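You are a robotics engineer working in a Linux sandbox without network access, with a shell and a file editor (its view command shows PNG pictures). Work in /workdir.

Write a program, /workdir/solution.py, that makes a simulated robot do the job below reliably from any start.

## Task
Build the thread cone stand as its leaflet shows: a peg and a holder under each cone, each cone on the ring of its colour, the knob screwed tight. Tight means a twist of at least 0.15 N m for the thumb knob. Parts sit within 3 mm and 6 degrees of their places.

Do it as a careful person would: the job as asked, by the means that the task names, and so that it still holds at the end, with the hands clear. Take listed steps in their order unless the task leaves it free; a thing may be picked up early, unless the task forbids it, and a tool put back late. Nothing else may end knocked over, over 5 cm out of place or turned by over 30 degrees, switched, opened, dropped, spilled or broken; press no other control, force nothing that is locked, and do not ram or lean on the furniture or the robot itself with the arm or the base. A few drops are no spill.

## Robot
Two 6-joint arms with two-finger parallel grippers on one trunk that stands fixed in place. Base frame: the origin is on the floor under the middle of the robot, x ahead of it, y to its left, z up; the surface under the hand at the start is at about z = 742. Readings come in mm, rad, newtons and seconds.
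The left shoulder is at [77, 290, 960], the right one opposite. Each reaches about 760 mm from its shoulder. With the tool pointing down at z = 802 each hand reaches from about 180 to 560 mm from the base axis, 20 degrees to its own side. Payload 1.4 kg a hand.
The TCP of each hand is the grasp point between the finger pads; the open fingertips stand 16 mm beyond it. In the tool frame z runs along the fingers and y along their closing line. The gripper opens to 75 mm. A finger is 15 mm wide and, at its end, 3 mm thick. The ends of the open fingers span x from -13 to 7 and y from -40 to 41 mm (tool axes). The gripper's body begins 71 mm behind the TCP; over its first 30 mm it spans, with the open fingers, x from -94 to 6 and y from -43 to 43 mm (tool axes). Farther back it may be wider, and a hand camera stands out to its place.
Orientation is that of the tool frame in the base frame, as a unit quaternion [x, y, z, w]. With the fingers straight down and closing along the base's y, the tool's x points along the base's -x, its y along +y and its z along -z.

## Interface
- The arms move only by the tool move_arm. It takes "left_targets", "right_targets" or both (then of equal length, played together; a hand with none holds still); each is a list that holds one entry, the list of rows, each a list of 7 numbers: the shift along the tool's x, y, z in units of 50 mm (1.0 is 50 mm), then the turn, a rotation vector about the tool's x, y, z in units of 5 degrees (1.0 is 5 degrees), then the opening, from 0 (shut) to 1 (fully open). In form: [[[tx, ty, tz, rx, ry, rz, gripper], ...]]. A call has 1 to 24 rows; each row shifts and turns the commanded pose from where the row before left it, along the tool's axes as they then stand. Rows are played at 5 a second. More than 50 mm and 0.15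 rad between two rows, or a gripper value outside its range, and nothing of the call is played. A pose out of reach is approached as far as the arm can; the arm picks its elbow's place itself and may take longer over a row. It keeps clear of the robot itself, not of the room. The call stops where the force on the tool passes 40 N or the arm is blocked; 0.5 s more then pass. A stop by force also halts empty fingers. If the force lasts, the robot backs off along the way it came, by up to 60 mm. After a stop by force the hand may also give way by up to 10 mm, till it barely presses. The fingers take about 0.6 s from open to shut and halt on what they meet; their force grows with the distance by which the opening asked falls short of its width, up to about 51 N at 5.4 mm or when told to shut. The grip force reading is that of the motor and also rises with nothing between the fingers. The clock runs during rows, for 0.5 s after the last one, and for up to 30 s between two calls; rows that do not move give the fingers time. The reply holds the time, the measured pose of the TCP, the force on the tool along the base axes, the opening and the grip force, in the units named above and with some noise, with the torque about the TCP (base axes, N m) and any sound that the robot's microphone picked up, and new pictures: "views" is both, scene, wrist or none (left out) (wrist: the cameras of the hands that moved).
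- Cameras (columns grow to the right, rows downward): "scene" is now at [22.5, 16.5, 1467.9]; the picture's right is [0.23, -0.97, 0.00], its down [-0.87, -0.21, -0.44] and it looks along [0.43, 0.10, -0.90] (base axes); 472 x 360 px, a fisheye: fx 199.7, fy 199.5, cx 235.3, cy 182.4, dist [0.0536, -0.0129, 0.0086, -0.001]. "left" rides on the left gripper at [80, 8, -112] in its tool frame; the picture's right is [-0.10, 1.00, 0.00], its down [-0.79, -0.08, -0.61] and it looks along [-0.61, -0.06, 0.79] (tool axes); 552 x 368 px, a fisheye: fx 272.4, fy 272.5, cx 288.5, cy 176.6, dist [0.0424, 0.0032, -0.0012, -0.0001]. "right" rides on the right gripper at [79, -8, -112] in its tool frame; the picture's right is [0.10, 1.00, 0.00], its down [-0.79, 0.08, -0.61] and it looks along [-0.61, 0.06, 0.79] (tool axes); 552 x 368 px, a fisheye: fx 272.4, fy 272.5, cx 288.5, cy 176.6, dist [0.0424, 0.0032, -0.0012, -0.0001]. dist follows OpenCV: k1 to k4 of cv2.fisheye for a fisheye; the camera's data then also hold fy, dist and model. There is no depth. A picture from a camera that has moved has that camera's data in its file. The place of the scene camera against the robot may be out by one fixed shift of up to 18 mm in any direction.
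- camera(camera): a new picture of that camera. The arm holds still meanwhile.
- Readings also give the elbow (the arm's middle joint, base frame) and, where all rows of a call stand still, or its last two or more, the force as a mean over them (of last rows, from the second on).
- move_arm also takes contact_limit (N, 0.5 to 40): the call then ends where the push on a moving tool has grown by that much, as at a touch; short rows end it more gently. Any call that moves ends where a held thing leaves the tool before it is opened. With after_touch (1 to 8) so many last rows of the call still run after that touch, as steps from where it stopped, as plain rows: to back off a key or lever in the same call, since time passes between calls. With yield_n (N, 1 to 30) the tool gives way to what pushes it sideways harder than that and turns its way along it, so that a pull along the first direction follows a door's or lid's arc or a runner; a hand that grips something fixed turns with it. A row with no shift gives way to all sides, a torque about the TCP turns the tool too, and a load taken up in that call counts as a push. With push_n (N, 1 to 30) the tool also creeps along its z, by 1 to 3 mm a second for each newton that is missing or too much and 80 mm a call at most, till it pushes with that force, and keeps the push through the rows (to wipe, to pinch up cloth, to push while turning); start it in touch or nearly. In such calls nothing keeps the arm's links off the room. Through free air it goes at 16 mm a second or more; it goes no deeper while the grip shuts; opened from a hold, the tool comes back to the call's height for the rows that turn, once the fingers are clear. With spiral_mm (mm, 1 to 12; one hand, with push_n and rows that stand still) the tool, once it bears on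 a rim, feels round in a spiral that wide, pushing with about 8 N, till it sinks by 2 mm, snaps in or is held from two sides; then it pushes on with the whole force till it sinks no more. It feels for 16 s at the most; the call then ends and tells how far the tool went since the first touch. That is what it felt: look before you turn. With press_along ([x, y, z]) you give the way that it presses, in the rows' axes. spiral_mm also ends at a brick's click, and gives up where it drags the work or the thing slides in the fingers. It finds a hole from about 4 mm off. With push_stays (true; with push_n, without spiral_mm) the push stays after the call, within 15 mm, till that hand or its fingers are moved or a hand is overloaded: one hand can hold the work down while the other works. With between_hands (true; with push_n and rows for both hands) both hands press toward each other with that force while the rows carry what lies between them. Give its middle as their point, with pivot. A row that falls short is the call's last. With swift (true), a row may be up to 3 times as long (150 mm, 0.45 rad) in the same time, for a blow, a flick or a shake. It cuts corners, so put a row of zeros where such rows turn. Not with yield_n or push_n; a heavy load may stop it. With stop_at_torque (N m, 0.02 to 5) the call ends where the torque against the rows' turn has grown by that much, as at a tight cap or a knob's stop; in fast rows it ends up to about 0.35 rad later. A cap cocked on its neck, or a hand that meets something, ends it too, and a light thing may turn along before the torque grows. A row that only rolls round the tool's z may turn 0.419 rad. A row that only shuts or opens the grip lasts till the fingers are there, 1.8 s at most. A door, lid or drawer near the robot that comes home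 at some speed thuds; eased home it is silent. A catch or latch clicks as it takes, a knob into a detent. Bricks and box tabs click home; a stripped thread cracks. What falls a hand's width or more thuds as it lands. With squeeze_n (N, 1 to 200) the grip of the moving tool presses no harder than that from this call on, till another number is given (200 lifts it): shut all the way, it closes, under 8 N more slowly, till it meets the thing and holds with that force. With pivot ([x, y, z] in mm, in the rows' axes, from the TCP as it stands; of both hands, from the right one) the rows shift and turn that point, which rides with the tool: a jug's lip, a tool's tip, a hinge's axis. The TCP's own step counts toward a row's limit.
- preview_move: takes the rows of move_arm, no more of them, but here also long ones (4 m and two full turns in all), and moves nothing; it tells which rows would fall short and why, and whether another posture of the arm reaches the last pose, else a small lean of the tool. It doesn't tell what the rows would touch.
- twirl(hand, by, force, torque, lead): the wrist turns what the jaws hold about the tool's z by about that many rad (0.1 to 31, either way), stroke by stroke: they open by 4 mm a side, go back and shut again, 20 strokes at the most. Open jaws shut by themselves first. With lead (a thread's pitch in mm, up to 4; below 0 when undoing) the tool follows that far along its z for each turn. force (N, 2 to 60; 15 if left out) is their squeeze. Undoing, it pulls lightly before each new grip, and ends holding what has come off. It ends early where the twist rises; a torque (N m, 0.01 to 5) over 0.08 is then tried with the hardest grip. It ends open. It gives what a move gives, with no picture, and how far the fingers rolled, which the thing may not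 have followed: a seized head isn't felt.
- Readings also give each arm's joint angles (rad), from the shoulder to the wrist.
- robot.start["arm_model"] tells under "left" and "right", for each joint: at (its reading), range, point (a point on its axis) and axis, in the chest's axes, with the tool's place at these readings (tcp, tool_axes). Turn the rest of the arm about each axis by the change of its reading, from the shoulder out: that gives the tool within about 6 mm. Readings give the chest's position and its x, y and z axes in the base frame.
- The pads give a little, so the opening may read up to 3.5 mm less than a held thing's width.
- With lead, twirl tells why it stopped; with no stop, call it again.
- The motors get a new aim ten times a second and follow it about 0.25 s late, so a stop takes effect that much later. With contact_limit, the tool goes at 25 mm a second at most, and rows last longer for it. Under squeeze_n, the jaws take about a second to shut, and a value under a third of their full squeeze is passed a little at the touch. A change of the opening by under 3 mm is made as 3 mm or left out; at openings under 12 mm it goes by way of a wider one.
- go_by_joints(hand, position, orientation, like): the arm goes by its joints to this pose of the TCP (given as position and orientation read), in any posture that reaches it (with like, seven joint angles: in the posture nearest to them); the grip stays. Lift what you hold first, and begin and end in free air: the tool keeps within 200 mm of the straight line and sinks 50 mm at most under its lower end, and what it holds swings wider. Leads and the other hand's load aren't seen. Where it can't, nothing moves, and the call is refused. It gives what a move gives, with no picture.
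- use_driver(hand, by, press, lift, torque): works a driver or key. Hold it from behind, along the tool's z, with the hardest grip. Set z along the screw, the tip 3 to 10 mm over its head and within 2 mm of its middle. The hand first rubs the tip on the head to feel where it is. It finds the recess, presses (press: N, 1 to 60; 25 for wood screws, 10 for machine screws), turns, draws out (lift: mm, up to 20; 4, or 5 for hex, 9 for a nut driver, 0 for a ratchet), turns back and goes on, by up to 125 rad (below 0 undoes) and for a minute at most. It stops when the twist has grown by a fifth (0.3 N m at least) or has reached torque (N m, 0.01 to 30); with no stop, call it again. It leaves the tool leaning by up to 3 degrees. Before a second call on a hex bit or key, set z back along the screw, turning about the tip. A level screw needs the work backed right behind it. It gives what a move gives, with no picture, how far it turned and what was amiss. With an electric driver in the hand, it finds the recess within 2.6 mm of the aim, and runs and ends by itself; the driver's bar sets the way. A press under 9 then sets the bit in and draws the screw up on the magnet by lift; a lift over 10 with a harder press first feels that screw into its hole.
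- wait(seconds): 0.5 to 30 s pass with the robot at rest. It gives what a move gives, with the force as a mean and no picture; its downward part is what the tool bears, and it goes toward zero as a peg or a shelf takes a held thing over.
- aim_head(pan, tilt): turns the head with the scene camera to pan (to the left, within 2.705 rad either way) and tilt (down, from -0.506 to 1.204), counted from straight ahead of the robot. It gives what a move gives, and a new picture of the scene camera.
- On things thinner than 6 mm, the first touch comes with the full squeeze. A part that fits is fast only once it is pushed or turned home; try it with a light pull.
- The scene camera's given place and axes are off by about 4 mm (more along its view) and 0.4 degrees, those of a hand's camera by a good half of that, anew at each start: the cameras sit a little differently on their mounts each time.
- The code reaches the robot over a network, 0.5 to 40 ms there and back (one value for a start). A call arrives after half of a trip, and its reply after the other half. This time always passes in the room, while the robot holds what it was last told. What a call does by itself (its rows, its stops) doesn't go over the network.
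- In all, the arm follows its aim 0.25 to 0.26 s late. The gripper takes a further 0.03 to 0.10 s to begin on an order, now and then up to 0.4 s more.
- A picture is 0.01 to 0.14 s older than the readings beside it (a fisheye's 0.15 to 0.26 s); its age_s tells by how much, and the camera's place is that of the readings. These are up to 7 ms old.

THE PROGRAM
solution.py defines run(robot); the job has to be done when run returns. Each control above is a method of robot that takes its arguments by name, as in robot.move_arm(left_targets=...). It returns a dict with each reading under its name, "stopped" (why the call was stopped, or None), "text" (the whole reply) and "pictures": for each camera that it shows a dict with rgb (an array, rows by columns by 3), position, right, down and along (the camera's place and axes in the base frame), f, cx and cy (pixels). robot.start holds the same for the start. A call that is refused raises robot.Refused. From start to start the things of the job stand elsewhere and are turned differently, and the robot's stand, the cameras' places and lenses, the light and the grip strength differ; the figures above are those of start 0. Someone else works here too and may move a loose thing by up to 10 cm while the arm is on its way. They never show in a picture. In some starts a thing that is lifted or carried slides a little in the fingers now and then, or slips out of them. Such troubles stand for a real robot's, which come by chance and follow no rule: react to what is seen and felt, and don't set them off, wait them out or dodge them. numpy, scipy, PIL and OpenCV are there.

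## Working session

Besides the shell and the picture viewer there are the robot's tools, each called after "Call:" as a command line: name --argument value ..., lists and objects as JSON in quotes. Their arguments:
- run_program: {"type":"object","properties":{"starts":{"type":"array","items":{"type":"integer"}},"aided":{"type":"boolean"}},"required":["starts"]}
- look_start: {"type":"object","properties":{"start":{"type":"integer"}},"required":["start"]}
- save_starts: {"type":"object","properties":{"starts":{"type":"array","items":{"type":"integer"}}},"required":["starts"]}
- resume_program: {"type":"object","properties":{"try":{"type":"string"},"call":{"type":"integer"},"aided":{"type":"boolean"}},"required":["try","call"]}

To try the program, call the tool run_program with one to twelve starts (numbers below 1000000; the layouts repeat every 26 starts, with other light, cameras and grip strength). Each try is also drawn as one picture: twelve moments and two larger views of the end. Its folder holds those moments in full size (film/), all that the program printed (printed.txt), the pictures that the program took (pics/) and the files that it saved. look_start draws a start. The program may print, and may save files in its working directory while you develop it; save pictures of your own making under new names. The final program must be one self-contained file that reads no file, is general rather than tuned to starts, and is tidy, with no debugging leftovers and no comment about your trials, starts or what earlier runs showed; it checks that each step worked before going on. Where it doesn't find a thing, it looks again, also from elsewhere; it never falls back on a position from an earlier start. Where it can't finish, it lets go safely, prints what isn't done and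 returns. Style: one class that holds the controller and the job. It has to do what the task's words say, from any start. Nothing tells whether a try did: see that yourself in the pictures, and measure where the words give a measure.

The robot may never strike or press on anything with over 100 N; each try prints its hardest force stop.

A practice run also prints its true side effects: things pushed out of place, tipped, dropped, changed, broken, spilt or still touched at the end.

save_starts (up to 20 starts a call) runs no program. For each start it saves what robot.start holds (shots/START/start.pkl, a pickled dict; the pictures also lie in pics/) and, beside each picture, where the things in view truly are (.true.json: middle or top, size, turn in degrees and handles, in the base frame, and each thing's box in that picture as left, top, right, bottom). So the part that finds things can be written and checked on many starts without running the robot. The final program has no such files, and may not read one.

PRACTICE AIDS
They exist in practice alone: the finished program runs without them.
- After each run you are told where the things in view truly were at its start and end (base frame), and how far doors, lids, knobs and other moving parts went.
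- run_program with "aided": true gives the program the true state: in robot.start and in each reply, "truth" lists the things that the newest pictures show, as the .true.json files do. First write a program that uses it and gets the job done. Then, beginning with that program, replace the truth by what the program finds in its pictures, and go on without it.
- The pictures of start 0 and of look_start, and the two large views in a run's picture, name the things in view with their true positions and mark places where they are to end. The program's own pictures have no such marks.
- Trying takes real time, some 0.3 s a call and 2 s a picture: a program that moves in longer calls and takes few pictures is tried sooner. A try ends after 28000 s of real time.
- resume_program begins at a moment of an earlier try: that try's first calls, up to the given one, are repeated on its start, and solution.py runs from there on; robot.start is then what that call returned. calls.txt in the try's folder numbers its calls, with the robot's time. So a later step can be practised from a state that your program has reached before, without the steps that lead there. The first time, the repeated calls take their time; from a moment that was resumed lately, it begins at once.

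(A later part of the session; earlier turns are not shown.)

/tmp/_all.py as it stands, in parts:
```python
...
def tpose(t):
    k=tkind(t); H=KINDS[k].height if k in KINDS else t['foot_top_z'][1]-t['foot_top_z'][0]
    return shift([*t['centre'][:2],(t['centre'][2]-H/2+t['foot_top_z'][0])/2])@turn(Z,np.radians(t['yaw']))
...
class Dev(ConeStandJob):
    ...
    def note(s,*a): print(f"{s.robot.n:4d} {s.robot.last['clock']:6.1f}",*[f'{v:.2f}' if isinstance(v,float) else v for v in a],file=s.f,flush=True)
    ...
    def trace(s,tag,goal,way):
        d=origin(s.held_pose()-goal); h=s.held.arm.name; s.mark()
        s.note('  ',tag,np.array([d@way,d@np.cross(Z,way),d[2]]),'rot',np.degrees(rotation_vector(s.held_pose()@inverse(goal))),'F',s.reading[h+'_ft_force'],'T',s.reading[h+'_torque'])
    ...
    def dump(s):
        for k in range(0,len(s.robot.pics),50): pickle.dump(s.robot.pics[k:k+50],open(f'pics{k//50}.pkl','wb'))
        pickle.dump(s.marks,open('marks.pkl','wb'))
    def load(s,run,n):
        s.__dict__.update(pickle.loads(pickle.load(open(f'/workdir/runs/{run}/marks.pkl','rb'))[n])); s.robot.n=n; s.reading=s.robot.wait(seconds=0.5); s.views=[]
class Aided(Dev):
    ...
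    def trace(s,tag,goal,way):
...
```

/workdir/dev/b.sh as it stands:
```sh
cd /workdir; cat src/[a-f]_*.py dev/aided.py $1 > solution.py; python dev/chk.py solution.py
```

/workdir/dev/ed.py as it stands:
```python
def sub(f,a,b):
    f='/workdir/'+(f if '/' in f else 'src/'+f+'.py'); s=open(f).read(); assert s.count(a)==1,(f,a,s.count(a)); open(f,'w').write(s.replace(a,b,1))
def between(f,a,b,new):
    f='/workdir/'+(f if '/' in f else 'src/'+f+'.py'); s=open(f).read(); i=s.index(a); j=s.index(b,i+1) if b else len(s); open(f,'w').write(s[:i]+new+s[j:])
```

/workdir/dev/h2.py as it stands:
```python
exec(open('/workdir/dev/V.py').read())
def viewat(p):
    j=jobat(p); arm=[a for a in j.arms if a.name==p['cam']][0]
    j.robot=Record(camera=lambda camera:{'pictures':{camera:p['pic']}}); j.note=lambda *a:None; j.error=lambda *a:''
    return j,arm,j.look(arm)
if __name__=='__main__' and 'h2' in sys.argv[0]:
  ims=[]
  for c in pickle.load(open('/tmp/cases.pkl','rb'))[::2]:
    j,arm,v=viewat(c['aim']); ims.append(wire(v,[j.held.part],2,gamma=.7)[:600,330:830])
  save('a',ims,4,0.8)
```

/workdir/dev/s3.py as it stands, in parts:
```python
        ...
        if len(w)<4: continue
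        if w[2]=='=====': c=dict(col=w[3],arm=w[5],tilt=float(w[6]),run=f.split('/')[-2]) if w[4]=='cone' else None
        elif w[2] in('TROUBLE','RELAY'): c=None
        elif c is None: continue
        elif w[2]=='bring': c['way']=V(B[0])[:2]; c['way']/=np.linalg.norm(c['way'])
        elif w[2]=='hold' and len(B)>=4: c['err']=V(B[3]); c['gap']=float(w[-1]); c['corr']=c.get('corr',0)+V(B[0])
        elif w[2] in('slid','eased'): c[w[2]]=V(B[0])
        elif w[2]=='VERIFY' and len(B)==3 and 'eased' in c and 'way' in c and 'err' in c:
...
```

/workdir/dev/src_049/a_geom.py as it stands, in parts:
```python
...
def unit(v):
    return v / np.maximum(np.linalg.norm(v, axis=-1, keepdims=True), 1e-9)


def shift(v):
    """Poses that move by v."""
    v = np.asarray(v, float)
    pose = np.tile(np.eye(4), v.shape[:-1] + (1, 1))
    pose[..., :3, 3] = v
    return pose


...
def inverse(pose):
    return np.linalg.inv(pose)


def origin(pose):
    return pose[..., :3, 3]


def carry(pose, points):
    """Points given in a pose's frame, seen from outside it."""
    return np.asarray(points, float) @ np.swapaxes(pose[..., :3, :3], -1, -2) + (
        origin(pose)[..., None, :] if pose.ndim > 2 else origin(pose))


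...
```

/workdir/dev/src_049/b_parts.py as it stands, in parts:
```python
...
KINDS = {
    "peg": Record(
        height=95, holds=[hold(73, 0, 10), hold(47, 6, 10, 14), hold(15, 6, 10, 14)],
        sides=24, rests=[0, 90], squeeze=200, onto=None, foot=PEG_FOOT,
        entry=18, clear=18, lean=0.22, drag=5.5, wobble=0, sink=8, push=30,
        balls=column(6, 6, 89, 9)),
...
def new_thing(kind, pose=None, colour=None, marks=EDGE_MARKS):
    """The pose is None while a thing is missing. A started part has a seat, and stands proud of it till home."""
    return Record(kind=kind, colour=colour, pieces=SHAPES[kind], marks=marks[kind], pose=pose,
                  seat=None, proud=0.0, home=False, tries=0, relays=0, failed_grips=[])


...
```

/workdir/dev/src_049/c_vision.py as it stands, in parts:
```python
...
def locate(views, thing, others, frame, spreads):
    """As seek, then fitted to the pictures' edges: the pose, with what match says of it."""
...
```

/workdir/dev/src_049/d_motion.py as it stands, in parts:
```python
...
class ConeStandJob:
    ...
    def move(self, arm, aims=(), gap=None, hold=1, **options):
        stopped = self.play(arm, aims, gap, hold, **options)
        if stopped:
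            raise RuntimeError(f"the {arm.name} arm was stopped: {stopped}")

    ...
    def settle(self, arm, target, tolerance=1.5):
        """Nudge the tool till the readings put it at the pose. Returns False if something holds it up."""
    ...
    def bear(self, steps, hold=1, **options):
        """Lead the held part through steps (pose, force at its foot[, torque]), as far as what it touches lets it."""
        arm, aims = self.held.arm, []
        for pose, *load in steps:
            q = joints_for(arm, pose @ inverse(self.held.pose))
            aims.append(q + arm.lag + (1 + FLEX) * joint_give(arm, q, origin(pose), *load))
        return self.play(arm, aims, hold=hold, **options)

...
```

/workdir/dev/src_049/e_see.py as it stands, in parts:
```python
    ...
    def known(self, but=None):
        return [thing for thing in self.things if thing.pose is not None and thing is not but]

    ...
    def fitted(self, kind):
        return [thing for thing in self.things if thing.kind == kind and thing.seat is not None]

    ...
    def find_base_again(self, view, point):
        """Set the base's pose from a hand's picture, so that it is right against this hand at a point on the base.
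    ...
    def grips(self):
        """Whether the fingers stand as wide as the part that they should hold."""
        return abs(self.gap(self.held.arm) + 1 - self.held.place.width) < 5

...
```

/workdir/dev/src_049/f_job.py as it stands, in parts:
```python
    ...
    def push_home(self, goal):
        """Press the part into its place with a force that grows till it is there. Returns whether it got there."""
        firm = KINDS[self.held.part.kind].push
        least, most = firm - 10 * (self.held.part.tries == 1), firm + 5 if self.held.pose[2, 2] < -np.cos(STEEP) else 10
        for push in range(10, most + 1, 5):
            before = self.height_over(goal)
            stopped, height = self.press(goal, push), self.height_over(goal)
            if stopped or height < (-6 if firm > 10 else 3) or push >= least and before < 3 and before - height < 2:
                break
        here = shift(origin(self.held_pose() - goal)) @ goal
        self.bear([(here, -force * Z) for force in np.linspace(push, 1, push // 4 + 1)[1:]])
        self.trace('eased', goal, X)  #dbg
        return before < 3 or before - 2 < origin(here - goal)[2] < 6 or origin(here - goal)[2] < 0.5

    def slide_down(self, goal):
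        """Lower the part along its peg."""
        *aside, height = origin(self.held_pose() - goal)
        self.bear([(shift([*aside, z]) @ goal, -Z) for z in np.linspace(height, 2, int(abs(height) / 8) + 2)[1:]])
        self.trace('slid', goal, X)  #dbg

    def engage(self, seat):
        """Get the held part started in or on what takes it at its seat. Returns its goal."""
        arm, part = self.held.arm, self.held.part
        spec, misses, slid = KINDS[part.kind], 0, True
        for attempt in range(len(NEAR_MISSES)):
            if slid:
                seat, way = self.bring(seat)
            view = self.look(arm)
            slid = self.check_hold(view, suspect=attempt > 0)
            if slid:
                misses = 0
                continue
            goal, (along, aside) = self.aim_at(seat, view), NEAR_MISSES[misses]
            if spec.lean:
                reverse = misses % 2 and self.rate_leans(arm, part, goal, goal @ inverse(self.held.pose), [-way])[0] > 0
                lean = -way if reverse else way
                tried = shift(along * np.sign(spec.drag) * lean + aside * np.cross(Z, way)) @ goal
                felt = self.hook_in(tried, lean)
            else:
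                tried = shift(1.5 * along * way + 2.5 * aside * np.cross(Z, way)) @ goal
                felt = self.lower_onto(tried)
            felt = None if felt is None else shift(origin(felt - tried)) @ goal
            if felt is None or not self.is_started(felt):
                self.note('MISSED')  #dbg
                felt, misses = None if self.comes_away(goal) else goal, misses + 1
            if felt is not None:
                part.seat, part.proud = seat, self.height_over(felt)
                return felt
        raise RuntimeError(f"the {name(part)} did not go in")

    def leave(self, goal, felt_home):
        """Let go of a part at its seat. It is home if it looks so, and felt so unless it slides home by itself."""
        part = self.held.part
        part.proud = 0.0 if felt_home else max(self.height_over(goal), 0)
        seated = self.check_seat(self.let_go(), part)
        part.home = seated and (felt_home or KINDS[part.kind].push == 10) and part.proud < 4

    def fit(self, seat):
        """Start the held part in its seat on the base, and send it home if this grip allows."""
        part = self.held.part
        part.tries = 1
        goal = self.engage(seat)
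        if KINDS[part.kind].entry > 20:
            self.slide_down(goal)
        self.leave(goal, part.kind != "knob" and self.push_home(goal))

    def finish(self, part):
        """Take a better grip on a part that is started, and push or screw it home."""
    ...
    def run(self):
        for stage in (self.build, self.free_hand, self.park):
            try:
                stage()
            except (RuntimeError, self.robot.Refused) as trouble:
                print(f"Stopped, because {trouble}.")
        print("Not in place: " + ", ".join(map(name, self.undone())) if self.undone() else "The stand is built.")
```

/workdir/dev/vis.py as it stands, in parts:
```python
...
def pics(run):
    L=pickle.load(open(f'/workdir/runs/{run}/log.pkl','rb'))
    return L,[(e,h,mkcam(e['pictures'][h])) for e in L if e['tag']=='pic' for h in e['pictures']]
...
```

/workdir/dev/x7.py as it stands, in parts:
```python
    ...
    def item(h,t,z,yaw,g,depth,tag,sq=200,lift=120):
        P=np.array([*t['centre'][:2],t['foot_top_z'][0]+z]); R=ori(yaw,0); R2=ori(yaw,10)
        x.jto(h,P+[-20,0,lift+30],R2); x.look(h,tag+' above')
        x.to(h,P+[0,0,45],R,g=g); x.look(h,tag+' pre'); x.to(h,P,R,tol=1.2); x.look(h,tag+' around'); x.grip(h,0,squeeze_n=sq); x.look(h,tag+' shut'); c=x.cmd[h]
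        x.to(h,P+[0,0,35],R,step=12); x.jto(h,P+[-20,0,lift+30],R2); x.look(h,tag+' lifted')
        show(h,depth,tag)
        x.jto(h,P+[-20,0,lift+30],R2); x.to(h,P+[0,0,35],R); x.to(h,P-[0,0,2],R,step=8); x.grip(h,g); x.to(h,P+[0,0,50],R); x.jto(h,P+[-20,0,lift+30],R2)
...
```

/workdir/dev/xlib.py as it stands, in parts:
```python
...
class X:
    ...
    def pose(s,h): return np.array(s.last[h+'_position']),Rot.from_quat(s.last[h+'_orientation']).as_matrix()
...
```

```bash
cd /workdir; cmp solution.py dev/final_049.py && diff -r src dev/src_049 && cat > dev/s4.py <<'E'
import sys
src=open('/workdir/dev/s3.py').read().split("if __name__")[0]; exec(src)
R=[c for c in rows if np.abs(c['eased'][:2]).max()<4 and c['gap']>42]; print(len(R),'of',len(rows))
Y=np.vstack([c['true'] for c in R])
for keys in (['slid'],['eased'],['est'],['slid','eased'],['slid','est'],['slid','eased','est']):
    A=np.stack([np.vstack([c[k][:2] for c in R]).ravel() for k in keys],1); x=np.linalg.lstsq(A,Y.ravel(),rcond=None)[0]; r=(Y.ravel()-A@x).reshape(-1,2)
    print(keys,x,'resid mean',r.mean(0),'std',r.std(0))
print('true std',Y.std(0),'mean',Y.mean(0),'slid std',np.std([c['slid'] for c in R],0),np.mean([c['slid'] for c in R],0))
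for c in sorted(rows,key=lambda c:-np.linalg.norm(c['true']))[:12]: print(c['run'],c['col'],c['arm'],c['tilt'],'gap',c['gap'],'true',c['true'].round(1),'slid',c['slid'][:2],'eased',c['eased'][:2],'est',c['est'][:2])
e=np.array([np.linalg.norm(c['est'][:2]) for c in rows]); print([(t,(e>t).mean().round(2)) for t in(1.5,1.8,2,2.5)])
E
python dev/s4.py '03[2-9]*' '040*'
```

```text
132 of 137
['slid'] [0.47] resid mean [-0.44  0.17] std [0.91 0.98]
['eased'] [0.32] resid mean [-0.57  0.04] std [0.88 1.1 ]
['est'] [0.75] resid mean [-0.32 -0.04] std [0.72 0.87]
['slid', 'eased'] [0.4  0.11] resid mean [-0.44  0.14] std [0.9  0.99]
['slid', 'est'] [0.15 0.66] resid mean [-0.29 -0.  ] std [0.75 0.84]
['slid', 'eased', 'est'] [ 0.19 -0.1   0.7 ] resid mean [-0.29  0.01] std [0.75 0.83]
true std [0.94 1.12] mean [-0.7  0.1] slid std [1.06 1.12 1.  ] [-0.54 -0.16  0.36]
038_start154 blue right -10.0 gap 43.5 true [-2.5  2.2] slid [-1.8  1. ] eased [-1.3  0.3] est [-1.5  1.5]
038_start131 green left 65.0 gap 42.8 true [-1.  3.] slid [-0.  -0.1] eased [-0.2 -1.8] est [-1.3 -0.9]
038_start151 red right 10.0 gap 44.4 true [-2.9  0.1] slid [0.8 0.9] eased [ 0.7 -1.3] est [-2.   0.1]
038_start154 red right 0.0 gap 45.3 true [-1.2 -2.5] slid [-1.5 -2.4] eased [-1.1 -1.7] est [-0.7 -2. ]
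032_start97 blue right 35.0 gap 44.5 true [-1.3  2.3] slid [-0.7  1.2] eased [0.3 1.8] est [-0.6  1.1]
040_start178 blue left 50.0 gap 44.7 true [-1.2  2.3] slid [1.2 0.5] eased [0.1 3.8] est [0.6 1. ]
033_start108 green right -10.0 gap 45.9 true [-1.9 -1.7] slid [-1.2 -5.7] eased [-2.8 -1.8] est [-2.1 -1.3]
034_start121 red left 60.0 gap 41.8 true [-1.6  2. ] slid [-0.6 -3.1] eased [-1.4 -2.8] est [-0.8  0.5]
040_start155 green left 20.0 gap 45.1 true [-2.2  1.2] slid [-2.1  2.2] eased [-2.2  0.2] est [-2.4  0.2]
033_start107 yellow right 0.0 gap 45.7 true [-2.3  1. ] slid [-0.1 -1. ] eased [-1.  -1.1] est [-1.2 -0.1]
040_start155 red right 60.0 gap 43.4 true [-1.7  1.8] slid [0.1 0.6] eased [-0.4  1.9] est [-0.3 -1.3]
035_start122 yellow right 50.0 gap 43.7 true [-2.5  0.2] slid [-0.2  0.7] eased [-0.2  0.8] est [-0.7 -0.5]
[(1.5, np.float64(0.36)), (1.8, np.float64(0.2)), (2, np.float64(0.15)), (2.5, np.float64(0.05))]
```

```bash
cd /workdir && cat > /tmp/e3.py <<'E'
exec(open('/workdir/dev/ed.py').read())
sub('f_job','''        """Lower the part along its peg."""''','''        """Lower a holder along its peg."""''')
sub('f_job','''    def engage(self, seat):''','''    def centre(self, goal):
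        """Lower a cone in short steps, keeping it in the middle of the play that it has on its holder."""
        arm, tool = self.held.arm, goal @ inverse(self.held.pose)
        if all(self.settle(arm, shift(height * Z) @ tool, 0.7) for height in (10, 6, 3)):
            self.trace('slid', goal, X)  #dbg
            self.bear([(shift(height * Z) @ goal, 0 * Z) for height in (1.5, 0, -1.5, -3)])
        self.trace('landed', goal, X)  #dbg

    def engage(self, seat):''')
sub('f_job','''        if KINDS[part.kind].entry > 20:
            self.slide_down(goal)
''','''        if part.kind == "holder":
            self.slide_down(goal)
''')
sub('f_job','''        firm = KINDS[self.held.part.kind].push
''','''        if self.held.part.kind == "cone":
            self.centre(goal)
        firm = KINDS[self.held.part.kind].push
''')
sub('f_job','''        part.home = seated and (felt_home or KINDS[part.kind].push == 10) and part.proud < 4
''','''        centred = part.kind != "cone" or np.hypot(*origin(part.pose - self.base.pose @ part.seat)[:2]) < 2
        part.home = seated and centred and (felt_home or KINDS[part.kind].push == 10) and part.proud < 4
''')
E
python /tmp/e3.py; cat > dev/m14.py <<'E'
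class Redo(Aided):
    def leave(s,goal,felt):
        p=s.held.part; Aided.leave(s,goal,felt)
        if p.kind=='cone' and p.tries==1: p.home=False
def main(job):
    job.__class__=Redo
    for t in job.things:
        if t.kind in('cross','knob'): t.home=True
    job.QUIET=True
    job.run()
E
sh dev/b.sh dev/m14.py
```

```text
unused time
```

Call:
run_program --starts '[131,154,178,155,121]' --aided true

```text
start 131: the program ran to its end; ended at 908 s after 554 calls; force stops 0; side effects: none; picture: runs/051_start131/film.png
truly, at the start (base frame, mm): cone stand base middle [493.0, -108.0, 750.0], turned 0.0 degrees; spool peg middle [536.0, 248.0, 791.0], turned -102.0 degrees; cone holder middle [301.0, 113.0, 751.0], turned -100.0 degrees; red thread cone middle [478.0, -281.0, 794.0], turned 29.0 degrees; spool peg middle [526.0, 199.0, 791.0], turned -102.0 degrees; cone holder middle [274.0, -45.0, 751.0], turned -104.0 degrees; yellow thread cone middle [283.0, -241.0, 794.0], turned 38.0 degrees; spool peg middle [515.0, 150.0, 791.0], turned -102.0 degrees; cone holder middle [275.0, -119.0, 751.0], turned -177.0 degrees; green thread cone middle [489.0, -406.0, 794.0], turned -101.0 degrees; spool peg middle [505.0, 101.0, 791.0], turned -102.0 degrees; cone holder middle [623.0, 80.0, 751.0], turned 85.0 degrees; blue thread cone middle [375.0, -504.0, 794.0], turned -40.0 degrees; square mast middle [495.0, 52.0, 849.0], turned -102.0 degrees; thread guide cross middle [305.0, -378.0, 746.0], turned -180.0 degrees; thumb knob middle [494.0, 318.0, 747.0], turned 69.0 degrees
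truly, at the end (base frame, mm): cone stand base middle [493.0, -108.0, 750.0], turned 1.0 degrees; red thread cone middle [441.0, -159.0, 820.0], turned 71.0 degrees; yellow thread cone middle [545.0, -159.0, 820.0], turned -84.0 degrees; green thread cone middle [546.0, -56.0, 820.0], turned -117.0 degrees; blue thread cone middle [440.0, -56.0, 820.0], turned 91.0 degrees; square mast middle [493.0, -108.0, 852.0], turned -180.0 degrees; thread guide cross middle [305.0, -378.0, 746.0], turned -180.0 degrees
The stand is built.

start 154: the program ran to its end; ended at 935 s after 562 calls; force stops 0; side effects: none; picture: runs/051_start154/film.png
truly, at the start (base frame, mm): cone stand base middle [328.0, -39.0, 761.0], turned 81.0 degrees; spool peg middle [541.0, 341.0, 801.0], turned -86.0 degrees; cone holder middle [349.0, 196.0, 762.0], turned 142.0 degrees; red thread cone middle [446.0, -251.0, 805.0], turned 157.0 degrees; spool peg middle [545.0, 291.0, 801.0], turned -86.0 degrees; cone holder middle [376.0, 464.0, 762.0], turned 20.0 degrees; yellow thread cone middle [513.0, -95.0, 805.0], turned 88.0 degrees; spool peg middle [548.0, 242.0, 801.0], turned -86.0 degrees; cone holder middle [399.0, 386.0, 762.0], turned -92.0 degrees; green thread cone middle [362.0, -223.0, 805.0], turned 73.0 degrees; spool peg middle [552.0, 192.0, 801.0], turned -86.0 degrees; cone holder middle [390.0, 310.0, 762.0], turned 153.0 degrees; blue thread cone middle [217.0, -207.0, 805.0], turned -84.0 degrees; square mast middle [556.0, 142.0, 860.0], turned -86.0 degrees; thread guide cross middle [225.0, -344.0, 757.0], turned -27.0 degrees; thumb knob middle [248.0, 288.0, 757.0], turned 153.0 degrees
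truly, at the end (base frame, mm): cone stand base middle [327.0, -38.0, 761.0], turned 81.0 degrees; spool peg middle [283.0, 22.0, 804.0], turned -142.0 degrees; red thread cone middle [370.0, -97.0, 831.0], turned 145.0 degrees; cone holder middle [283.0, 22.0, 788.0], turned -59.0 degrees; yellow thread cone middle [384.0, 5.0, 831.0], turned 129.0 degrees; green thread cone middle [283.0, 20.0, 831.0], turned 117.0 degrees; blue thread cone middle [266.0, -81.0, 831.0], turned 79.0 degrees; square mast middle [327.0, -38.0, 862.0], turned -99.0 degrees; thread guide cross middle [225.0, -344.0, 757.0], turned -27.0 degrees
Looking again, because the green cone is no longer where it was.
The stand is built.

start 178: the program ran to its end; ended at 861 s after 536 calls; force stops 0; side effects: none; picture: runs/051_start178/film.png
truly, at the start (base frame, mm): cone stand base middle [388.0, 68.0, 747.0], turned -87.0 degrees; spool peg middle [463.0, 448.0, 788.0], turned -98.0 degrees; cone holder middle [560.0, 216.0, 748.0], turned 62.0 degrees; red thread cone middle [486.0, -328.0, 791.0], turned -168.0 degrees; spool peg middle [456.0, 398.0, 788.0], turned -98.0 degrees; cone holder middle [236.0, 23.0, 748.0], turned 128.0 degrees; yellow thread cone middle [278.0, -142.0, 791.0], turned 88.0 degrees; spool peg middle [449.0, 349.0, 788.0], turned -98.0 degrees; cone holder middle [550.0, 120.0, 748.0], turned -157.0 degrees; green thread cone middle [367.0, -133.0, 791.0], turned -71.0 degrees; spool peg middle [442.0, 299.0, 788.0], turned -98.0 degrees; cone holder middle [317.0, 312.0, 748.0], turned 79.0 degrees; blue thread cone middle [536.0, -154.0, 791.0], turned -94.0 degrees; square mast middle [435.0, 250.0, 846.0], turned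 -98.0 degrees; thread guide cross middle [373.0, -321.0, 743.0], turned 96.0 degrees; thumb knob middle [223.0, 136.0, 744.0], turned 137.0 degrees
truly, at the end (base frame, mm): cone stand base middle [388.0, 68.0, 747.0], turned -87.0 degrees; red thread cone middle [333.0, 116.0, 817.0], turned 76.0 degrees; yellow thread cone middle [339.0, 12.0, 817.0], turned 59.0 degrees; green thread cone middle [442.0, 19.0, 817.0], turned -34.0 degrees; blue thread cone middle [436.0, 122.0, 817.0], turned -159.0 degrees; square mast middle [388.0, 68.0, 848.0], turned -87.0 degrees; thread guide cross middle [373.0, -321.0, 743.0], turned 96.0 degrees; thumb knob middle [308.0, 236.0, 744.0], turned -131.0 degrees
The stand is built.

start 155: the program ran to its end; ended at 874 s after 535 calls; force stops 0; side effects: none; picture: runs/051_start155/film.png
truly, at the start (base frame, mm): cone stand base middle [457.0, 115.0, 745.0], turned -80.0 degrees; spool peg middle [469.0, 518.0, 786.0], turned -91.0 degrees; cone holder middle [599.0, 425.0, 746.0], turned 120.0 degrees; red thread cone middle [709.0, -243.0, 789.0], turned -117.0 degrees; spool peg middle [469.0, 468.0, 786.0], turned -91.0 degrees; cone holder middle [242.0, 399.0, 746.0], turned -158.0 degrees; yellow thread cone middle [620.0, -34.0, 789.0], turned 95.0 degrees; spool peg middle [468.0, 418.0, 786.0], turned -91.0 degrees; cone holder middle [298.0, 284.0, 746.0], turned 44.0 degrees; green thread cone middle [299.0, 34.0, 789.0], turned 26.0 degrees; spool peg middle [467.0, 368.0, 786.0], turned -91.0 degrees; cone holder middle [300.0, 465.0, 746.0], turned 5.0 degrees; blue thread cone middle [629.0, 114.0, 789.0], turned -87.0 degrees; square mast middle [467.0, 318.0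, 844.0], turned -91.0 degrees; thread guide cross middle [492.0, -113.0, 741.0], turned -82.0 degrees; thumb knob middle [385.0, 257.0, 742.0], turned -168.0 degrees
truly, at the end (base frame, mm): cone stand base middle [457.0, 115.0, 745.0], turned -80.0 degrees; red thread cone middle [397.0, 157.0, 815.0], turned -101.0 degrees; yellow thread cone middle [414.0, 56.0, 815.0], turned 118.0 degrees; green thread cone middle [517.0, 74.0, 815.0], turned 72.0 degrees; blue thread cone middle [499.0, 175.0, 815.0], turned -131.0 degrees; square mast middle [457.0, 115.0, 846.0], turned -79.0 degrees; thread guide cross middle [492.0, -113.0, 741.0], turned -82.0 degrees; thumb knob middle [385.0, 257.0, 742.0], turned -168.0 degrees
The stand is built.

start 121: the program ran to its end; ended at 1218 s after 729 calls; force stops 0; side effects: none; picture: runs/051_start121/film.png
truly, at the start (base frame, mm): cone stand base middle [451.0, 32.0, 750.0], turned 168.0 degrees; spool peg middle [642.0, 389.0, 790.0], turned -120.0 degrees; cone holder middle [334.0, 297.0, 751.0], turned 50.0 degrees; red thread cone middle [429.0, -287.0, 794.0], turned 36.0 degrees; spool peg middle [617.0, 346.0, 790.0], turned -120.0 degrees; cone holder middle [438.0, 319.0, 751.0], turned -112.0 degrees; yellow thread cone middle [438.0, -169.0, 794.0], turned -142.0 degrees; spool peg middle [592.0, 302.0, 790.0], turned -120.0 degrees; cone holder middle [609.0, 8.0, 751.0], turned 1.0 degrees; green thread cone middle [571.0, -169.0, 794.0], turned -74.0 degrees; spool peg middle [568.0, 259.0, 790.0], turned -120.0 degrees; cone holder middle [371.0, 199.0, 751.0], turned 104.0 degrees; blue thread cone middle [273.0, -47.0, 794.0], turned 20.0 degrees; square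 mast middle [543.0, 215.0, 849.0], turned -120.0 degrees; thread guide cross middle [296.0, -216.0, 746.0], turned 81.0 degrees; thumb knob middle [429.0, 443.0, 746.0], turned -119.0 degrees
truly, at the end (base frame, mm): cone stand base middle [451.0, 32.0, 750.0], turned 168.0 degrees; red thread cone middle [512.0, 71.0, 820.0], turned 15.0 degrees; yellow thread cone middle [410.0, 92.0, 820.0], turned -138.0 degrees; spool peg middle [410.0, 94.0, 792.0], turned -176.0 degrees; green thread cone middle [388.0, -9.0, 820.0], turned -49.0 degrees; cone holder middle [409.0, 94.0, 777.0], turned 102.0 degrees; blue thread cone middle [490.0, -30.0, 820.0], turned -57.0 degrees; square mast middle [451.0, 32.0, 851.0], turned -102.0 degrees; thread guide cross middle [296.0, -216.0, 746.0], turned 81.0 degrees
Looking again, because the right arm was stopped: stopped in row 6 (right hand): the held thing left the tool; the commanded pose is now the measured one.
Looking again, because the right arm could not get where it was sent.
Looking again, because the blue cone did not go in.
Looking again, because the right arm was stopped: stopped in row 6 (right hand): the held thing left the tool; the commanded pose is now the measured one.
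The stand is built.
```

```bash
cd /workdir && cp dev/final_049.py solution.py; python - <<'E'
exec(open('/workdir/dev/ed.py').read())
sub('dev/s3.py',"""        if w[2]=='=====': c=""","""        if w[2:4]==['=====','FINISH']: c=dict(col=w[4],arm=w[6],tilt=float(w[7]),run=f.split('/')[-2],redo=1,way=np.array([1,0]),err=np.zeros(3),gap=44,corr=np.zeros(3),score=w[8]) if w[5]=='cone' else None
        elif w[2]=='=====': c=""")
sub('dev/s3.py',"in('slid','eased')","in('slid','landed','eased')")
E
cat > dev/s5.py <<'E'
import sys
exec(open('/workdir/dev/s3.py').read().split("if __name__")[0])
F=lambda v:'%.1f,%.1f'%tuple(v[:2])
for c in rows: print(c['run'][9:],c['col'][0],c['arm'][0],int(c['tilt']),'REDO' if 'redo' in c else '',*[k[:2]+' '+F(c[k]) for k in('slid','landed','eased','est','true') if k in c])
for redo in(False,True):
    R=[c for c in rows if ('redo' in c)==redo]
    for k in('landed','est','true'):
        if R: A=np.array([c[k][:2] for c in R]); print(redo,len(R),k,A.mean(0),A.std(0),np.sqrt((A**2).sum(1).mean()).round(2))
E
python dev/s5.py '051*'
```

```text
121 r l 60  sl 2.1,-2.9 la 2.7,-2.4 ea 2.3,-0.6 es 1.6,0.7 tr 2.4,2.0
121 r l 20 REDO sl -0.0,-0.2 la 0.1,-0.3 ea 0.4,0.1 es 1.2,-0.3 tr 0.3,-1.1
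121 b r -20  la 0.6,3.2 ea 2.3,3.4 es 0.7,-0.5 tr -0.1,-0.3
121 b r -20 REDO sl -0.7,-0.3 la 1.0,1.9 ea 2.8,-0.9 es -0.3,-1.3 tr -1.1,-0.3
121 y l 40  sl 0.9,-0.5 la 2.0,-0.4 ea 1.9,-1.7 es 1.2,-0.3 tr 1.1,-0.6
121 y l 10 REDO sl -0.1,0.3 la 1.1,-0.1 ea 0.5,-1.1 es 0.5,-0.6 tr -1.0,-1.6
121 g r 35  sl -0.2,-0.8 la 1.4,1.4 ea 0.1,-0.3 es -0.6,-0.3 tr -1.3,-2.0
121 g l 10 REDO sl 0.0,0.4 la 0.0,0.3 ea -0.4,-0.0 es -0.8,-0.4 tr -1.3,-0.9
131 y r -10  sl -0.9,0.2 la -0.1,0.3 ea -0.4,0.5 es -1.7,0.1 tr -1.9,0.1
131 y r 20 REDO sl -0.2,0.3 la 0.2,0.2 ea -0.7,1.2 es -0.6,-1.0 tr -0.9,0.1
131 r r 35  sl 0.2,-0.6 la 1.5,1.9 ea 1.1,2.3 es 0.1,0.1 tr -0.9,0.9
131 r r 10 REDO sl -0.0,0.2 la -0.2,0.5 ea 0.3,0.5 es 0.0,0.8 tr -0.9,1.9
131 b r 10  sl -0.7,0.8 la 0.5,1.8 ea -0.8,1.8 es -1.8,0.3 tr -2.1,1.0
131 b r 10 REDO sl -0.4,-0.4 la -0.2,0.2 ea -0.1,0.9 es -0.1,0.6 tr -0.1,0.9
131 g l 65  sl -0.6,-0.0 la 0.4,-1.3 ea 0.9,0.6 es -0.1,-0.7 tr 1.9,-0.9
131 g l 60 REDO sl -0.4,-0.3 la 1.6,-1.7 ea -0.3,-1.3 es -0.2,-0.2 tr 1.9,-0.9
154 y r 20  sl 0.2,-0.4 la 1.0,0.7 ea 1.0,-0.0 es 0.3,-0.3 tr -0.5,-1.2
154 y r 10 REDO sl 0.3,-1.1 la 0.2,0.2 ea -1.2,-0.3 es -2.0,0.2 tr -2.5,-0.2
154 r r 0  sl -0.6,-0.5 la -0.2,0.6 ea -0.2,0.6 es 0.3,-1.0 tr -0.2,-0.5
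154 r r 10 REDO sl -0.4,-0.6 la 0.8,0.8 ea 0.7,1.6 es 0.1,0.3 tr -0.2,0.5
154 g r 10  sl 0.1,-0.1 la -0.4,0.1 ea -0.1,-0.2 es -1.6,0.1 tr -1.8,-0.5
154 g r 10 REDO sl 0.5,0.3 la 0.4,0.4 ea 0.7,0.5 es 0.0,-0.9 tr -0.7,-1.5
154 b r 0  sl 0.3,0.2 la -0.2,-0.2 ea -0.5,0.1 es -0.0,-0.8 tr -0.5,-0.7
154 b l 10 REDO sl -0.3,1.2 la -0.3,0.4 ea -0.9,-0.1 es -1.0,0.5 tr -1.5,0.2
155 g l 20  sl 1.3,0.4 la 0.5,0.3 ea -0.2,-1.3 es -0.1,-1.1 tr 0.8,0.1
155 g l 20 REDO sl -0.8,0.2 la -0.2,1.1 ea 0.5,1.2 es -0.8,1.1 tr -0.2,1.2
155 b l 45  sl -0.1,0.4 la 0.6,-2.4 ea 1.3,-2.7 es -1.1,0.4 tr -1.2,-0.2
155 b l 10 REDO sl -0.8,-0.0 la 0.8,0.5 ea 0.9,0.9 es 0.0,0.2 tr -0.2,-0.2
155 y r 40  sl -0.6,-0.4 la 0.2,0.4 ea -1.8,0.3 es -1.9,0.4 tr -1.9,0.3
155 y l 10 REDO sl 0.2,-0.3 la 0.3,0.8 ea 0.6,0.6 es -0.2,0.0 tr -0.8,1.3
155 r r 60  sl 0.2,0.1 la 0.8,1.1 ea -1.2,0.6 es 0.1,-0.2 tr -1.8,-0.2
155 r l 35 REDO sl 0.3,0.0 la 3.3,-1.8 ea 3.3,-1.9 es -0.1,-0.6 tr 0.2,-0.2
178 g l 20  sl -0.1,0.7 la 0.4,-0.7 ea 0.2,-0.7 es -0.1,0.4 tr -0.6,0.2
178 g l 20 REDO sl 0.3,-0.1 la 0.3,0.0 ea -0.3,-0.7 es -0.0,0.4 tr -0.6,0.2
178 b l 50  sl -0.1,-0.9 la -0.6,-1.1 ea 0.1,1.0 es 0.5,1.4 tr -1.2,2.3
178 b l 10 REDO sl 0.1,-0.4 la -0.2,-0.1 ea -0.2,0.5 es -0.2,-0.5 tr -1.2,-0.7
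178 y l 10  sl -0.4,0.2 la -0.2,0.1 ea 0.0,0.7 es 0.7,0.2 tr 0.2,0.6
178 y l 10 REDO sl -0.6,1.0 la 0.9,-1.4 ea 0.1,-2.2 es 0.9,-1.3 tr 0.2,-1.4
178 r r -20  sl -0.2,-1.2 la 1.3,0.8 ea -1.4,0.8 es -2.0,0.2 tr -2.4,-0.2
178 r l 35 REDO sl -0.5,0.5 la 1.6,-0.7 ea 0.5,0.9 es 0.0,-0.4 tr -0.3,-1.2
False 20 landed [0.61 0.21] [0.83 1.35] 1.71
False 20 est [-0.28 -0.05] [1.04 0.59] 1.23
False 20 true [-0.6  0. ] [1.3  0.98] 1.74
True 20 landed [0.58 0.06] [0.85 0.89] 1.36
True 20 est [-0.18 -0.17] [0.66 0.66] 0.97
True 20 true [-0.55 -0.2 ] [0.86 0.97] 1.42
```

```bash
cd /workdir && for s in 155 178 131; do grep MARK runs/051_start$s/notes.txt | tail -1; t=$(grep MARK runs/051_start$s/notes.txt | tail -1 | awk '{print $2}'); grep " $t s" runs/051_start$s/calls.txt; done; cat > dev/m15.py <<'E'
class Var(Aided):
    def rate_fits(s,arm,part,goal,grips,leaning=True):
        a,b=Aided.rate_fits(s,arm,part,goal,grips,leaning); t=np.arctan2(-grips[0][2,0],-grips[0][2,2])
        return np.where(a>20,a+300-300*abs(t-s.want),a),b
    def push_home(s,goal):
        arm,tool=s.held.arm,goal@inverse(s.held.pose)
        if s.var==0: return Aided.push_home(s,goal)
        for h in (10,6,3): s.settle(arm,shift(h*Z)@tool,.7)
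        s.trace('slid',goal,X)
        if s.var==1: s.bear([(shift(h*Z)@goal,0*Z) for h in (1.5,0,-1.5)])
        if s.var==3: s.bear([(shift(h*Z)@goal,0*Z) for h in (1.5,0)])
        s.trace('landed',goal,X); s.trace('eased',goal,X)
        if s.var>=2: s.move(arm,gap=s.held.place.gap,hold=3)
        return True
def main(job):
    job.__class__=Var
    run={n:r for r in ('051_start155','051_start178','051_start131') for n in [max(pickle.load(open(f'/workdir/runs/{r}/marks.pkl','rb')))]}
    for r in ('051_start155','051_start178','051_start131'):
        w=[l.split() for l in open(f'/workdir/runs/{r}/notes.txt') if 'MARK' in l][-1]
        if abs(float(w[1])-job.robot.start.get('clock',job.robot.wait(seconds=.5)['clock']))<2.5: job.load(r,int(w[0]))
    job.QUIET=True
    for want in (-.3,.2,.7):
        for p in job.fitted('cone'):
            for job.var in range(4):
                job.want=want; job.note('VAR',job.var)
                job.finish(p)
E
sh dev/b.sh dev/m15.py
```

```text
 509  830.5 MARK
508 830.5 s move_arm
509 830.5 s camera
 512  817.7 MARK
511 817.7 s move_arm
512 817.7 s camera
 528  871.8 MARK
527 871.8 s move_arm
528 871.8 s camera
unused time
```

Call:
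resume_program --try "051_start131" --call 528 --aided true

```text
start 131: the program ran to its end; ended at 2030 s after 978 calls; force stops 0; side effects: none; picture: runs/052_start131/film.png
truly, at the start (base frame, mm): cone stand base middle [493.0, -108.0, 750.0], turned 0.0 degrees; spool peg middle [536.0, 248.0, 791.0], turned -102.0 degrees; cone holder middle [301.0, 113.0, 751.0], turned -100.0 degrees; red thread cone middle [478.0, -281.0, 794.0], turned 29.0 degrees; spool peg middle [526.0, 199.0, 791.0], turned -102.0 degrees; cone holder middle [274.0, -45.0, 751.0], turned -104.0 degrees; yellow thread cone middle [283.0, -241.0, 794.0], turned 38.0 degrees; spool peg middle [515.0, 150.0, 791.0], turned -102.0 degrees; cone holder middle [275.0, -119.0, 751.0], turned -177.0 degrees; green thread cone middle [489.0, -406.0, 794.0], turned -101.0 degrees; spool peg middle [505.0, 101.0, 791.0], turned -102.0 degrees; cone holder middle [623.0, 80.0, 751.0], turned 85.0 degrees; blue thread cone middle [375.0, -504.0, 794.0], turned -40.0 degrees; square mast middle [495.0, 52.0, 849.0], turned -102.0 degrees; thread guide cross middle [305.0, -378.0, 746.0], turned -180.0 degrees; thumb knob middle [494.0, 318.0, 747.0], turned 69.0 degrees
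truly, at the end (base frame, mm): cone stand base middle [493.0, -108.0, 750.0], turned 1.0 degrees; red thread cone middle [441.0, -160.0, 820.0], turned 75.0 degrees; yellow thread cone middle [546.0, -161.0, 820.0], turned -85.0 degrees; green thread cone middle [546.0, -54.0, 820.0], turned -122.0 degrees; blue thread cone middle [441.0, -57.0, 820.0], turned 92.0 degrees; square mast middle [493.0, -108.0, 852.0], turned -180.0 degrees; cone stand leaflet middle [769.0, -192.0, 870.0], turned -92.0 degrees; peg holder middle [513.0, 148.0, 750.0], turned -101.0 degrees
```

Call:
resume_program --try "051_start178" --call 512 --aided true

```text
start 178: the program ran to its end; ended at 1996 s after 972 calls; force stops 0; side effects: none; picture: runs/053_start178/film.png
truly, at the start (base frame, mm): cone stand base middle [388.0, 68.0, 747.0], turned -87.0 degrees; spool peg middle [463.0, 448.0, 788.0], turned -98.0 degrees; cone holder middle [560.0, 216.0, 748.0], turned 62.0 degrees; red thread cone middle [486.0, -328.0, 791.0], turned -168.0 degrees; spool peg middle [456.0, 398.0, 788.0], turned -98.0 degrees; cone holder middle [236.0, 23.0, 748.0], turned 128.0 degrees; yellow thread cone middle [278.0, -142.0, 791.0], turned 88.0 degrees; spool peg middle [449.0, 349.0, 788.0], turned -98.0 degrees; cone holder middle [550.0, 120.0, 748.0], turned -157.0 degrees; green thread cone middle [367.0, -133.0, 791.0], turned -71.0 degrees; spool peg middle [442.0, 299.0, 788.0], turned -98.0 degrees; cone holder middle [317.0, 312.0, 748.0], turned 79.0 degrees; blue thread cone middle [536.0, -154.0, 791.0], turned -94.0 degrees; square mast middle [435.0, 250.0, 846.0], turned -98.0 degrees; thread guide cross middle [373.0, -321.0,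 743.0], turned 96.0 degrees; thumb knob middle [223.0, 136.0, 744.0], turned 137.0 degrees
truly, at the end (base frame, mm): cone stand base middle [388.0, 68.0, 747.0], turned -87.0 degrees; red thread cone middle [331.0, 117.0, 817.0], turned 69.0 degrees; yellow thread cone middle [339.0, 14.0, 817.0], turned 58.0 degrees; green thread cone middle [444.0, 19.0, 817.0], turned -31.0 degrees; blue thread cone middle [436.0, 122.0, 817.0], turned -163.0 degrees; square mast middle [388.0, 68.0, 848.0], turned -87.0 degrees; thread guide cross middle [373.0, -321.0, 743.0], turned 96.0 degrees; thumb knob middle [308.0, 236.0, 744.0], turned -131.0 degrees; peg holder middle [447.0, 346.0, 747.0], turned -98.0 degrees; cone stand leaflet middle [745.0, 31.0, 867.0], turned -93.0 degrees
```

```bash
cd /workdir && cp dev/final_049.py solution.py; cat > dev/s6.py <<'E'
import sys
src=open('/workdir/dev/s3.py').read().split("if __name__")[0]
src=src.replace("        if w[2:4]==['=====','FINISH']: c=dict(","        if w[2]=='VAR': var=int(w[3])\n        if w[2:4]==['=====','FINISH']: c=dict(var=var,")
exec(src)
for run in sorted({c['run'] for c in rows}):
  print(run)
  for v in sorted({c['var'] for c in rows}):
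    R=[c for c in rows if c['var']==v and c['run']==run]; o=[]
    for k in('slid','est','true'):
        A=np.array([c[k][:2] for c in R if k in c]); o+=[k,A.mean(0),A.std(0),np.sqrt((A**2).sum(1).mean()).round(2)]
    print(' V',v,len(R),*o,'max',np.linalg.norm(A,axis=1).max().round(1))
for lo,hi in((-30,0),(0,25),(25,70)):
    print(lo,hi,[(len(R),np.sqrt(np.mean(R)).round(2).item()) for v in range(4) for R in [[c['true']@c['true'] for c in rows if c['var']==v and lo<=c['tilt']<hi]] if R])
E
python dev/s6.py '052*' '053*'; grep -h -E 'Error|TROUBLE' runs/05[23]*/notes.txt
```

```text
052_start131
 V 0 12 slid [-0.33 -0.12] [0.58 0.34] 0.76 est [0.02 0.33] [1.13 0.91] 1.49 true [-0.26  0.5 ] [1.31 1.12] 1.81 max 3.5
 V 1 12 slid [ 0.14 -0.18] [0.66 0.54] 0.88 est [ 0.47 -0.13] [0.98 0.99] 1.48 true [0.51 0.18] [1.16 1.26] 1.79 max 2.9
 V 2 12 slid [-0.14 -0.14] [0.5  0.38] 0.66 est [-0.03  0.42] [0.64 0.96] 1.23 true [-0.09  0.58] [1.19 1.13] 1.74 max 2.7
 V 3 12 slid [-0.12  0.05] [0.5  0.46] 0.7 est [-0.03  0.21] [1.07 0.84] 1.38 true [-0.01  0.58] [1.16 1.06] 1.68 max 2.7
053_start178
 V 0 12 slid [-0.18  0.25] [0.66 0.35] 0.81 est [-0.23 -0.12] [1.06 0.96] 1.45 true [-0.84 -0.43] [1.27 1.03] 1.89 max 3.4
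 V 1 12 slid [0.01 0.35] [0.5  0.51] 0.8 est [ 0.54 -0.18] [0.91 0.88] 1.39 true [ 0.17 -0.49] [0.82 1.14] 1.5 max 2.5
 V 2 12 slid [-0.07 -0.09] [0.65 0.63] 0.91 est [-0.15 -0.42] [0.88 1.12] 1.49 true [-0.75 -0.59] [1.14 1.15] 1.88 max 3.4
 V 3 12 slid [-0.11  0.02] [0.39 0.4 ] 0.57 est [0.23 0.02] [1.23 0.82] 1.49 true [-0.25 -0.35] [0.99 1.07] 1.52 max 2.5
-30 0 [(7, 2.46), (7, 1.49), (7, 1.53), (7, 1.18)]
0 25 [(7, 1.62), (7, 1.72), (7, 1.77), (7, 1.98)]
25 70 [(10, 1.47), (10, 1.71), (10, 2.01), (10, 1.56)]
```

```bash
cd /workdir && cat > dev/s7.py <<'E'
exec(open('/workdir/dev/h2.py').read())
out=[]
for d in sorted(glob.glob('/workdir/runs/05[1-3]*'))[int(sys.argv[1])::2]:
    run=os.path.basename(d); L=open(d+'/notes.txt').read().split('\n'); ns={}; after=False
    for l in L:
        w=l.split()
        if '=====' in l: tilt=float(w[7] if w[3]=='FINISH' else w[6]) if ' cone ' in l else None; after=False
        if ' eased ' in l: after=True
        if 'VERIFY' in l and ' cone ' in l and after: ns[int(w[0])]=tilt; after=False
    P=sorted(pics(run),key=lambda p:p['n'])
    for a,p in zip(P,P[1:]):
        if p['n'] not in ns: continue
        j0,_,v0=viewat(a); j,arm,v=viewat(p); tool=origin(j.tool(arm))
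        part=min(j.fitted('cone'),key=lambda t:np.linalg.norm((origin(t.pose)-tool)[:2]))
        sp=j.find_base_again(v,origin(part.seat)); home=j.base.pose@part.seat
        T={t['name']:t for t in p['truth']}
        if 'cone stand base' not in T: continue
        true=(np.array(T[part.colour+' thread cone']['centre'])-carry(tpose(T['cone stand base']),origin(part.seat)))[:2]
        E={}
        def est(views,spreads,home=home,j=j,h=57):
            g=new_thing('cone',home,part.colour); others=[t for t in j.known() if t.colour!=part.colour]
            f=locate(views,g,others,home,spreads); return (carry(f.pose,h*Z)-carry(home,h*Z))[:2]
        E['foot']=est([v0,v],[sp,sp,4,1.5,1.5,2],h=0); E['mid']=est([v0,v],[sp,sp,4,1.5,1.5,2])
        E['both']=est([v0,v],[2,2,1,.2,.2,0]); E['up']=est([v],[2,2,1,.2,.2,0]); E['upfree']=est([v],[2,2,1,1,1,0],h=0);E['bothfree']=est([v0,v],[2,2,4,1.5,1.5,2],h=20)
        out.append(dict(run=run,col=part.colour,tilt=ns[p['n']],sp=sp,true=true,E=E,cam=unit(origin(home-v.pose)[:2])))
pickle.dump(out,open(f'/tmp/est{sys.argv[1]}.pkl','wb'))
E
time (python dev/s7.py 0 & python dev/s7.py 1; wait)
cat > dev/s8.py <<'E'
import pickle,numpy as np
np.set_printoptions(precision=2,suppress=True,linewidth=200)
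R=sum([pickle.load(open(f'/tmp/est{k}.pkl','rb')) for k in(0,1)],[]); print(len(R))
def T(c,v): x=c['cam']; return np.array([x@v,x[0]*v[1]-x[1]*v[0]])
for name,S in dict(neg=[c for c in R if c['tilt']<0],low=[c for c in R if 0<=c['tilt']<25],mid=[c for c in R if 25<=c['tilt']<44],steep=[c for c in R if c['tilt']>=44],nobase=[c for c in R if c['sp']>1]).items():
    print(name,len(S),'unsure',sum(c['sp']>1 for c in S))
    for k in R[0]['E'] if S else []:
        A=np.array([T(c,c['E'][k]-c['true']) for c in S]); print(f'   {k:9s}',A.mean(0),A.std(0),np.sqrt((A**2).sum(1).mean()).round(2))
E
python dev/s8.py
```

```text
136
neg 32 unsure 1
   foot      [0.17 0.07] [0.54 0.71] 0.91
   mid       [0.07 0.05] [0.51 0.62] 0.81
   both      [0.14 0.03] [0.55 0.63] 0.85
   up        [ 0.25 -0.02] [0.57 0.61] 0.87
   upfree    [ 0.12 -0.05] [0.97 0.81] 1.27
   bothfree  [ 0.14 -0.02] [0.8  0.75] 1.11
low 52 unsure 15
   foot      [0.34 0.02] [0.82 0.56] 1.05
   mid       [ 0.44 -0.01] [0.83 0.51] 1.07
   both      [ 0.5  -0.01] [0.74 0.51] 1.03
   up        [ 0.53 -0.05] [0.73 0.49] 1.02
   upfree    [ 0.55 -0.03] [0.8  0.53] 1.1
   bothfree  [0.46 0.01] [0.74 0.54] 1.02
mid 30 unsure 0
   foot      [-0.31  0.02] [0.79 0.82] 1.18
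   mid       [0.41 0.02] [0.67 0.8 ] 1.12
   both      [0.26 0.02] [0.72 0.81] 1.11
   up        [ 0.09 -0.  ] [0.61 0.66] 0.9
   upfree    [-0.28  0.01] [0.67 0.6 ] 0.94
   bothfree  [-0.    0.01] [0.78 0.81] 1.12
steep 22 unsure 20
   foot      [-0.3  -0.83] [0.94 0.84] 1.54
   mid       [ 0.37 -0.83] [0.95 0.83] 1.56
   both      [ 0.32 -0.83] [0.94 0.83] 1.54
   up        [ 0.67 -0.78] [0.97 0.92] 1.69
   upfree    [ 0.9  -0.66] [0.9  0.92] 1.7
   bothfree  [-0.12 -0.83] [0.94 0.84] 1.52
nobase 36 unsure 36
   foot      [ 0.05 -0.67] [1.   0.71] 1.4
   mid       [ 0.42 -0.69] [0.92 0.67] 1.4
   both      [ 0.48 -0.69] [0.9  0.67] 1.4
   up        [ 0.77 -0.65] [0.86 0.8 ] 1.54
   upfree    [ 0.95 -0.53] [0.85 0.84] 1.62
   bothfree  [ 0.21 -0.67] [0.95 0.7 ] 1.37
real	1m16.048s
user	2m14.680s
sys	0m2.395s
```

```bash
cd /workdir && cat > dev/s9.py <<'E'
import sys
src=open('/workdir/dev/s3.py').read().split("if __name__")[0]
src=src.replace("        elif w[2]=='bring'","        elif w[2] in('base','NO'): c['b2' if 'eased' in c else 'b1']=float(w[3]) if w[2]=='base' else 0\n        elif w[2]=='bring'")
exec(src)
rows=[c for c in rows if 'redo' not in c]
for lo,hi in((-30,25),(25,44),(44,70)):
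  for k in((1,1),(1,0),(0,1),(0,0)):
    R=[c for c in rows if lo<=c['tilt']<hi and (c['b1']>0,c['b2']>0)==k]
    if R: print(lo,hi,k,len(R),'true',np.sqrt(np.mean([c['true']@c['true'] for c in R])).round(2),'est err',np.sqrt(np.mean([((c['true']-c['est'][:2])**2).sum() for c in R])).round(2),'share',np.mean([[c['b1'],c['b2']] for c in R],0))
E
python dev/s9.py '03[2-9]*' '040*' '051*'; for r in 052_start131 053_start178 051_start155 051_start121 051_start178; do echo $r $(awk '/=====/{t=$0;sub(/.*=====/,"",t);sub(/ \[.*/,"",t)} /NO BASE/&&t~/cone/&&!(t in s){s[t]=1;print $1,$5,$6,t";"}' runs/$r/notes.txt | head -7); done
```

```text
-30 25 (1, 1) 56 true 1.69 est err 0.84 share [0.28 0.23]
-30 25 (1, 0) 10 true 1.61 est err 1.48 share [0.13 0.  ]
-30 25 (0, 0) 9 true 1.04 est err 0.82 share [0. 0.]
25 44 (1, 1) 41 true 1.55 est err 1.11 share [0.18 0.28]
44 70 (1, 1) 8 true 1.57 est err 1.08 share [0.14 0.18]
44 70 (0, 1) 9 true 1.62 est err 1.32 share [0.   0.14]
44 70 (0, 0) 24 true 1.93 est err 2.07 share [0. 0.]
052_start131 616 0.00 0.03 FINISH green cone left 50.00 -19.48; 936 0.00 0.00 FINISH green cone left 60.00 37.38; 1095 0.00 0.00 FINISH yellow cone right 20.00 282.04; 1257 0.00 0.00 FINISH green cone left 60.00 187.37; 1418 0.00 0.04 FINISH yellow cone right 50.00 238.95;
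053_start178 599 0.08 0.11 FINISH green cone right -20.00 309.36; 678 0.08 0.11 FINISH green cone right -20.00 309.35; 928 0.00 0.00 FINISH green cone left 20.00 282.24; 1246 0.10 0.14 FINISH green cone right 40.00 287.91;
051_start155 324 0.10 0.07 green cone left 20.00 40.55; 346 0.00 0.00 FINISH green cone left 20.00 27.07; 487 0.00 0.00 red cone right 60.00 37.97;
051_start121 365 0.00 0.00 red cone left 60.00 35.60; 388 0.00 0.01 FINISH red cone left 20.00 26.74;
051_start178 336 0.10 0.08 green cone left 20.00 40.32; 359 0.00 0.00 FINISH green cone left 20.00 26.96; 390 0.10 0.09 blue cone left 50.00 37.58;
```

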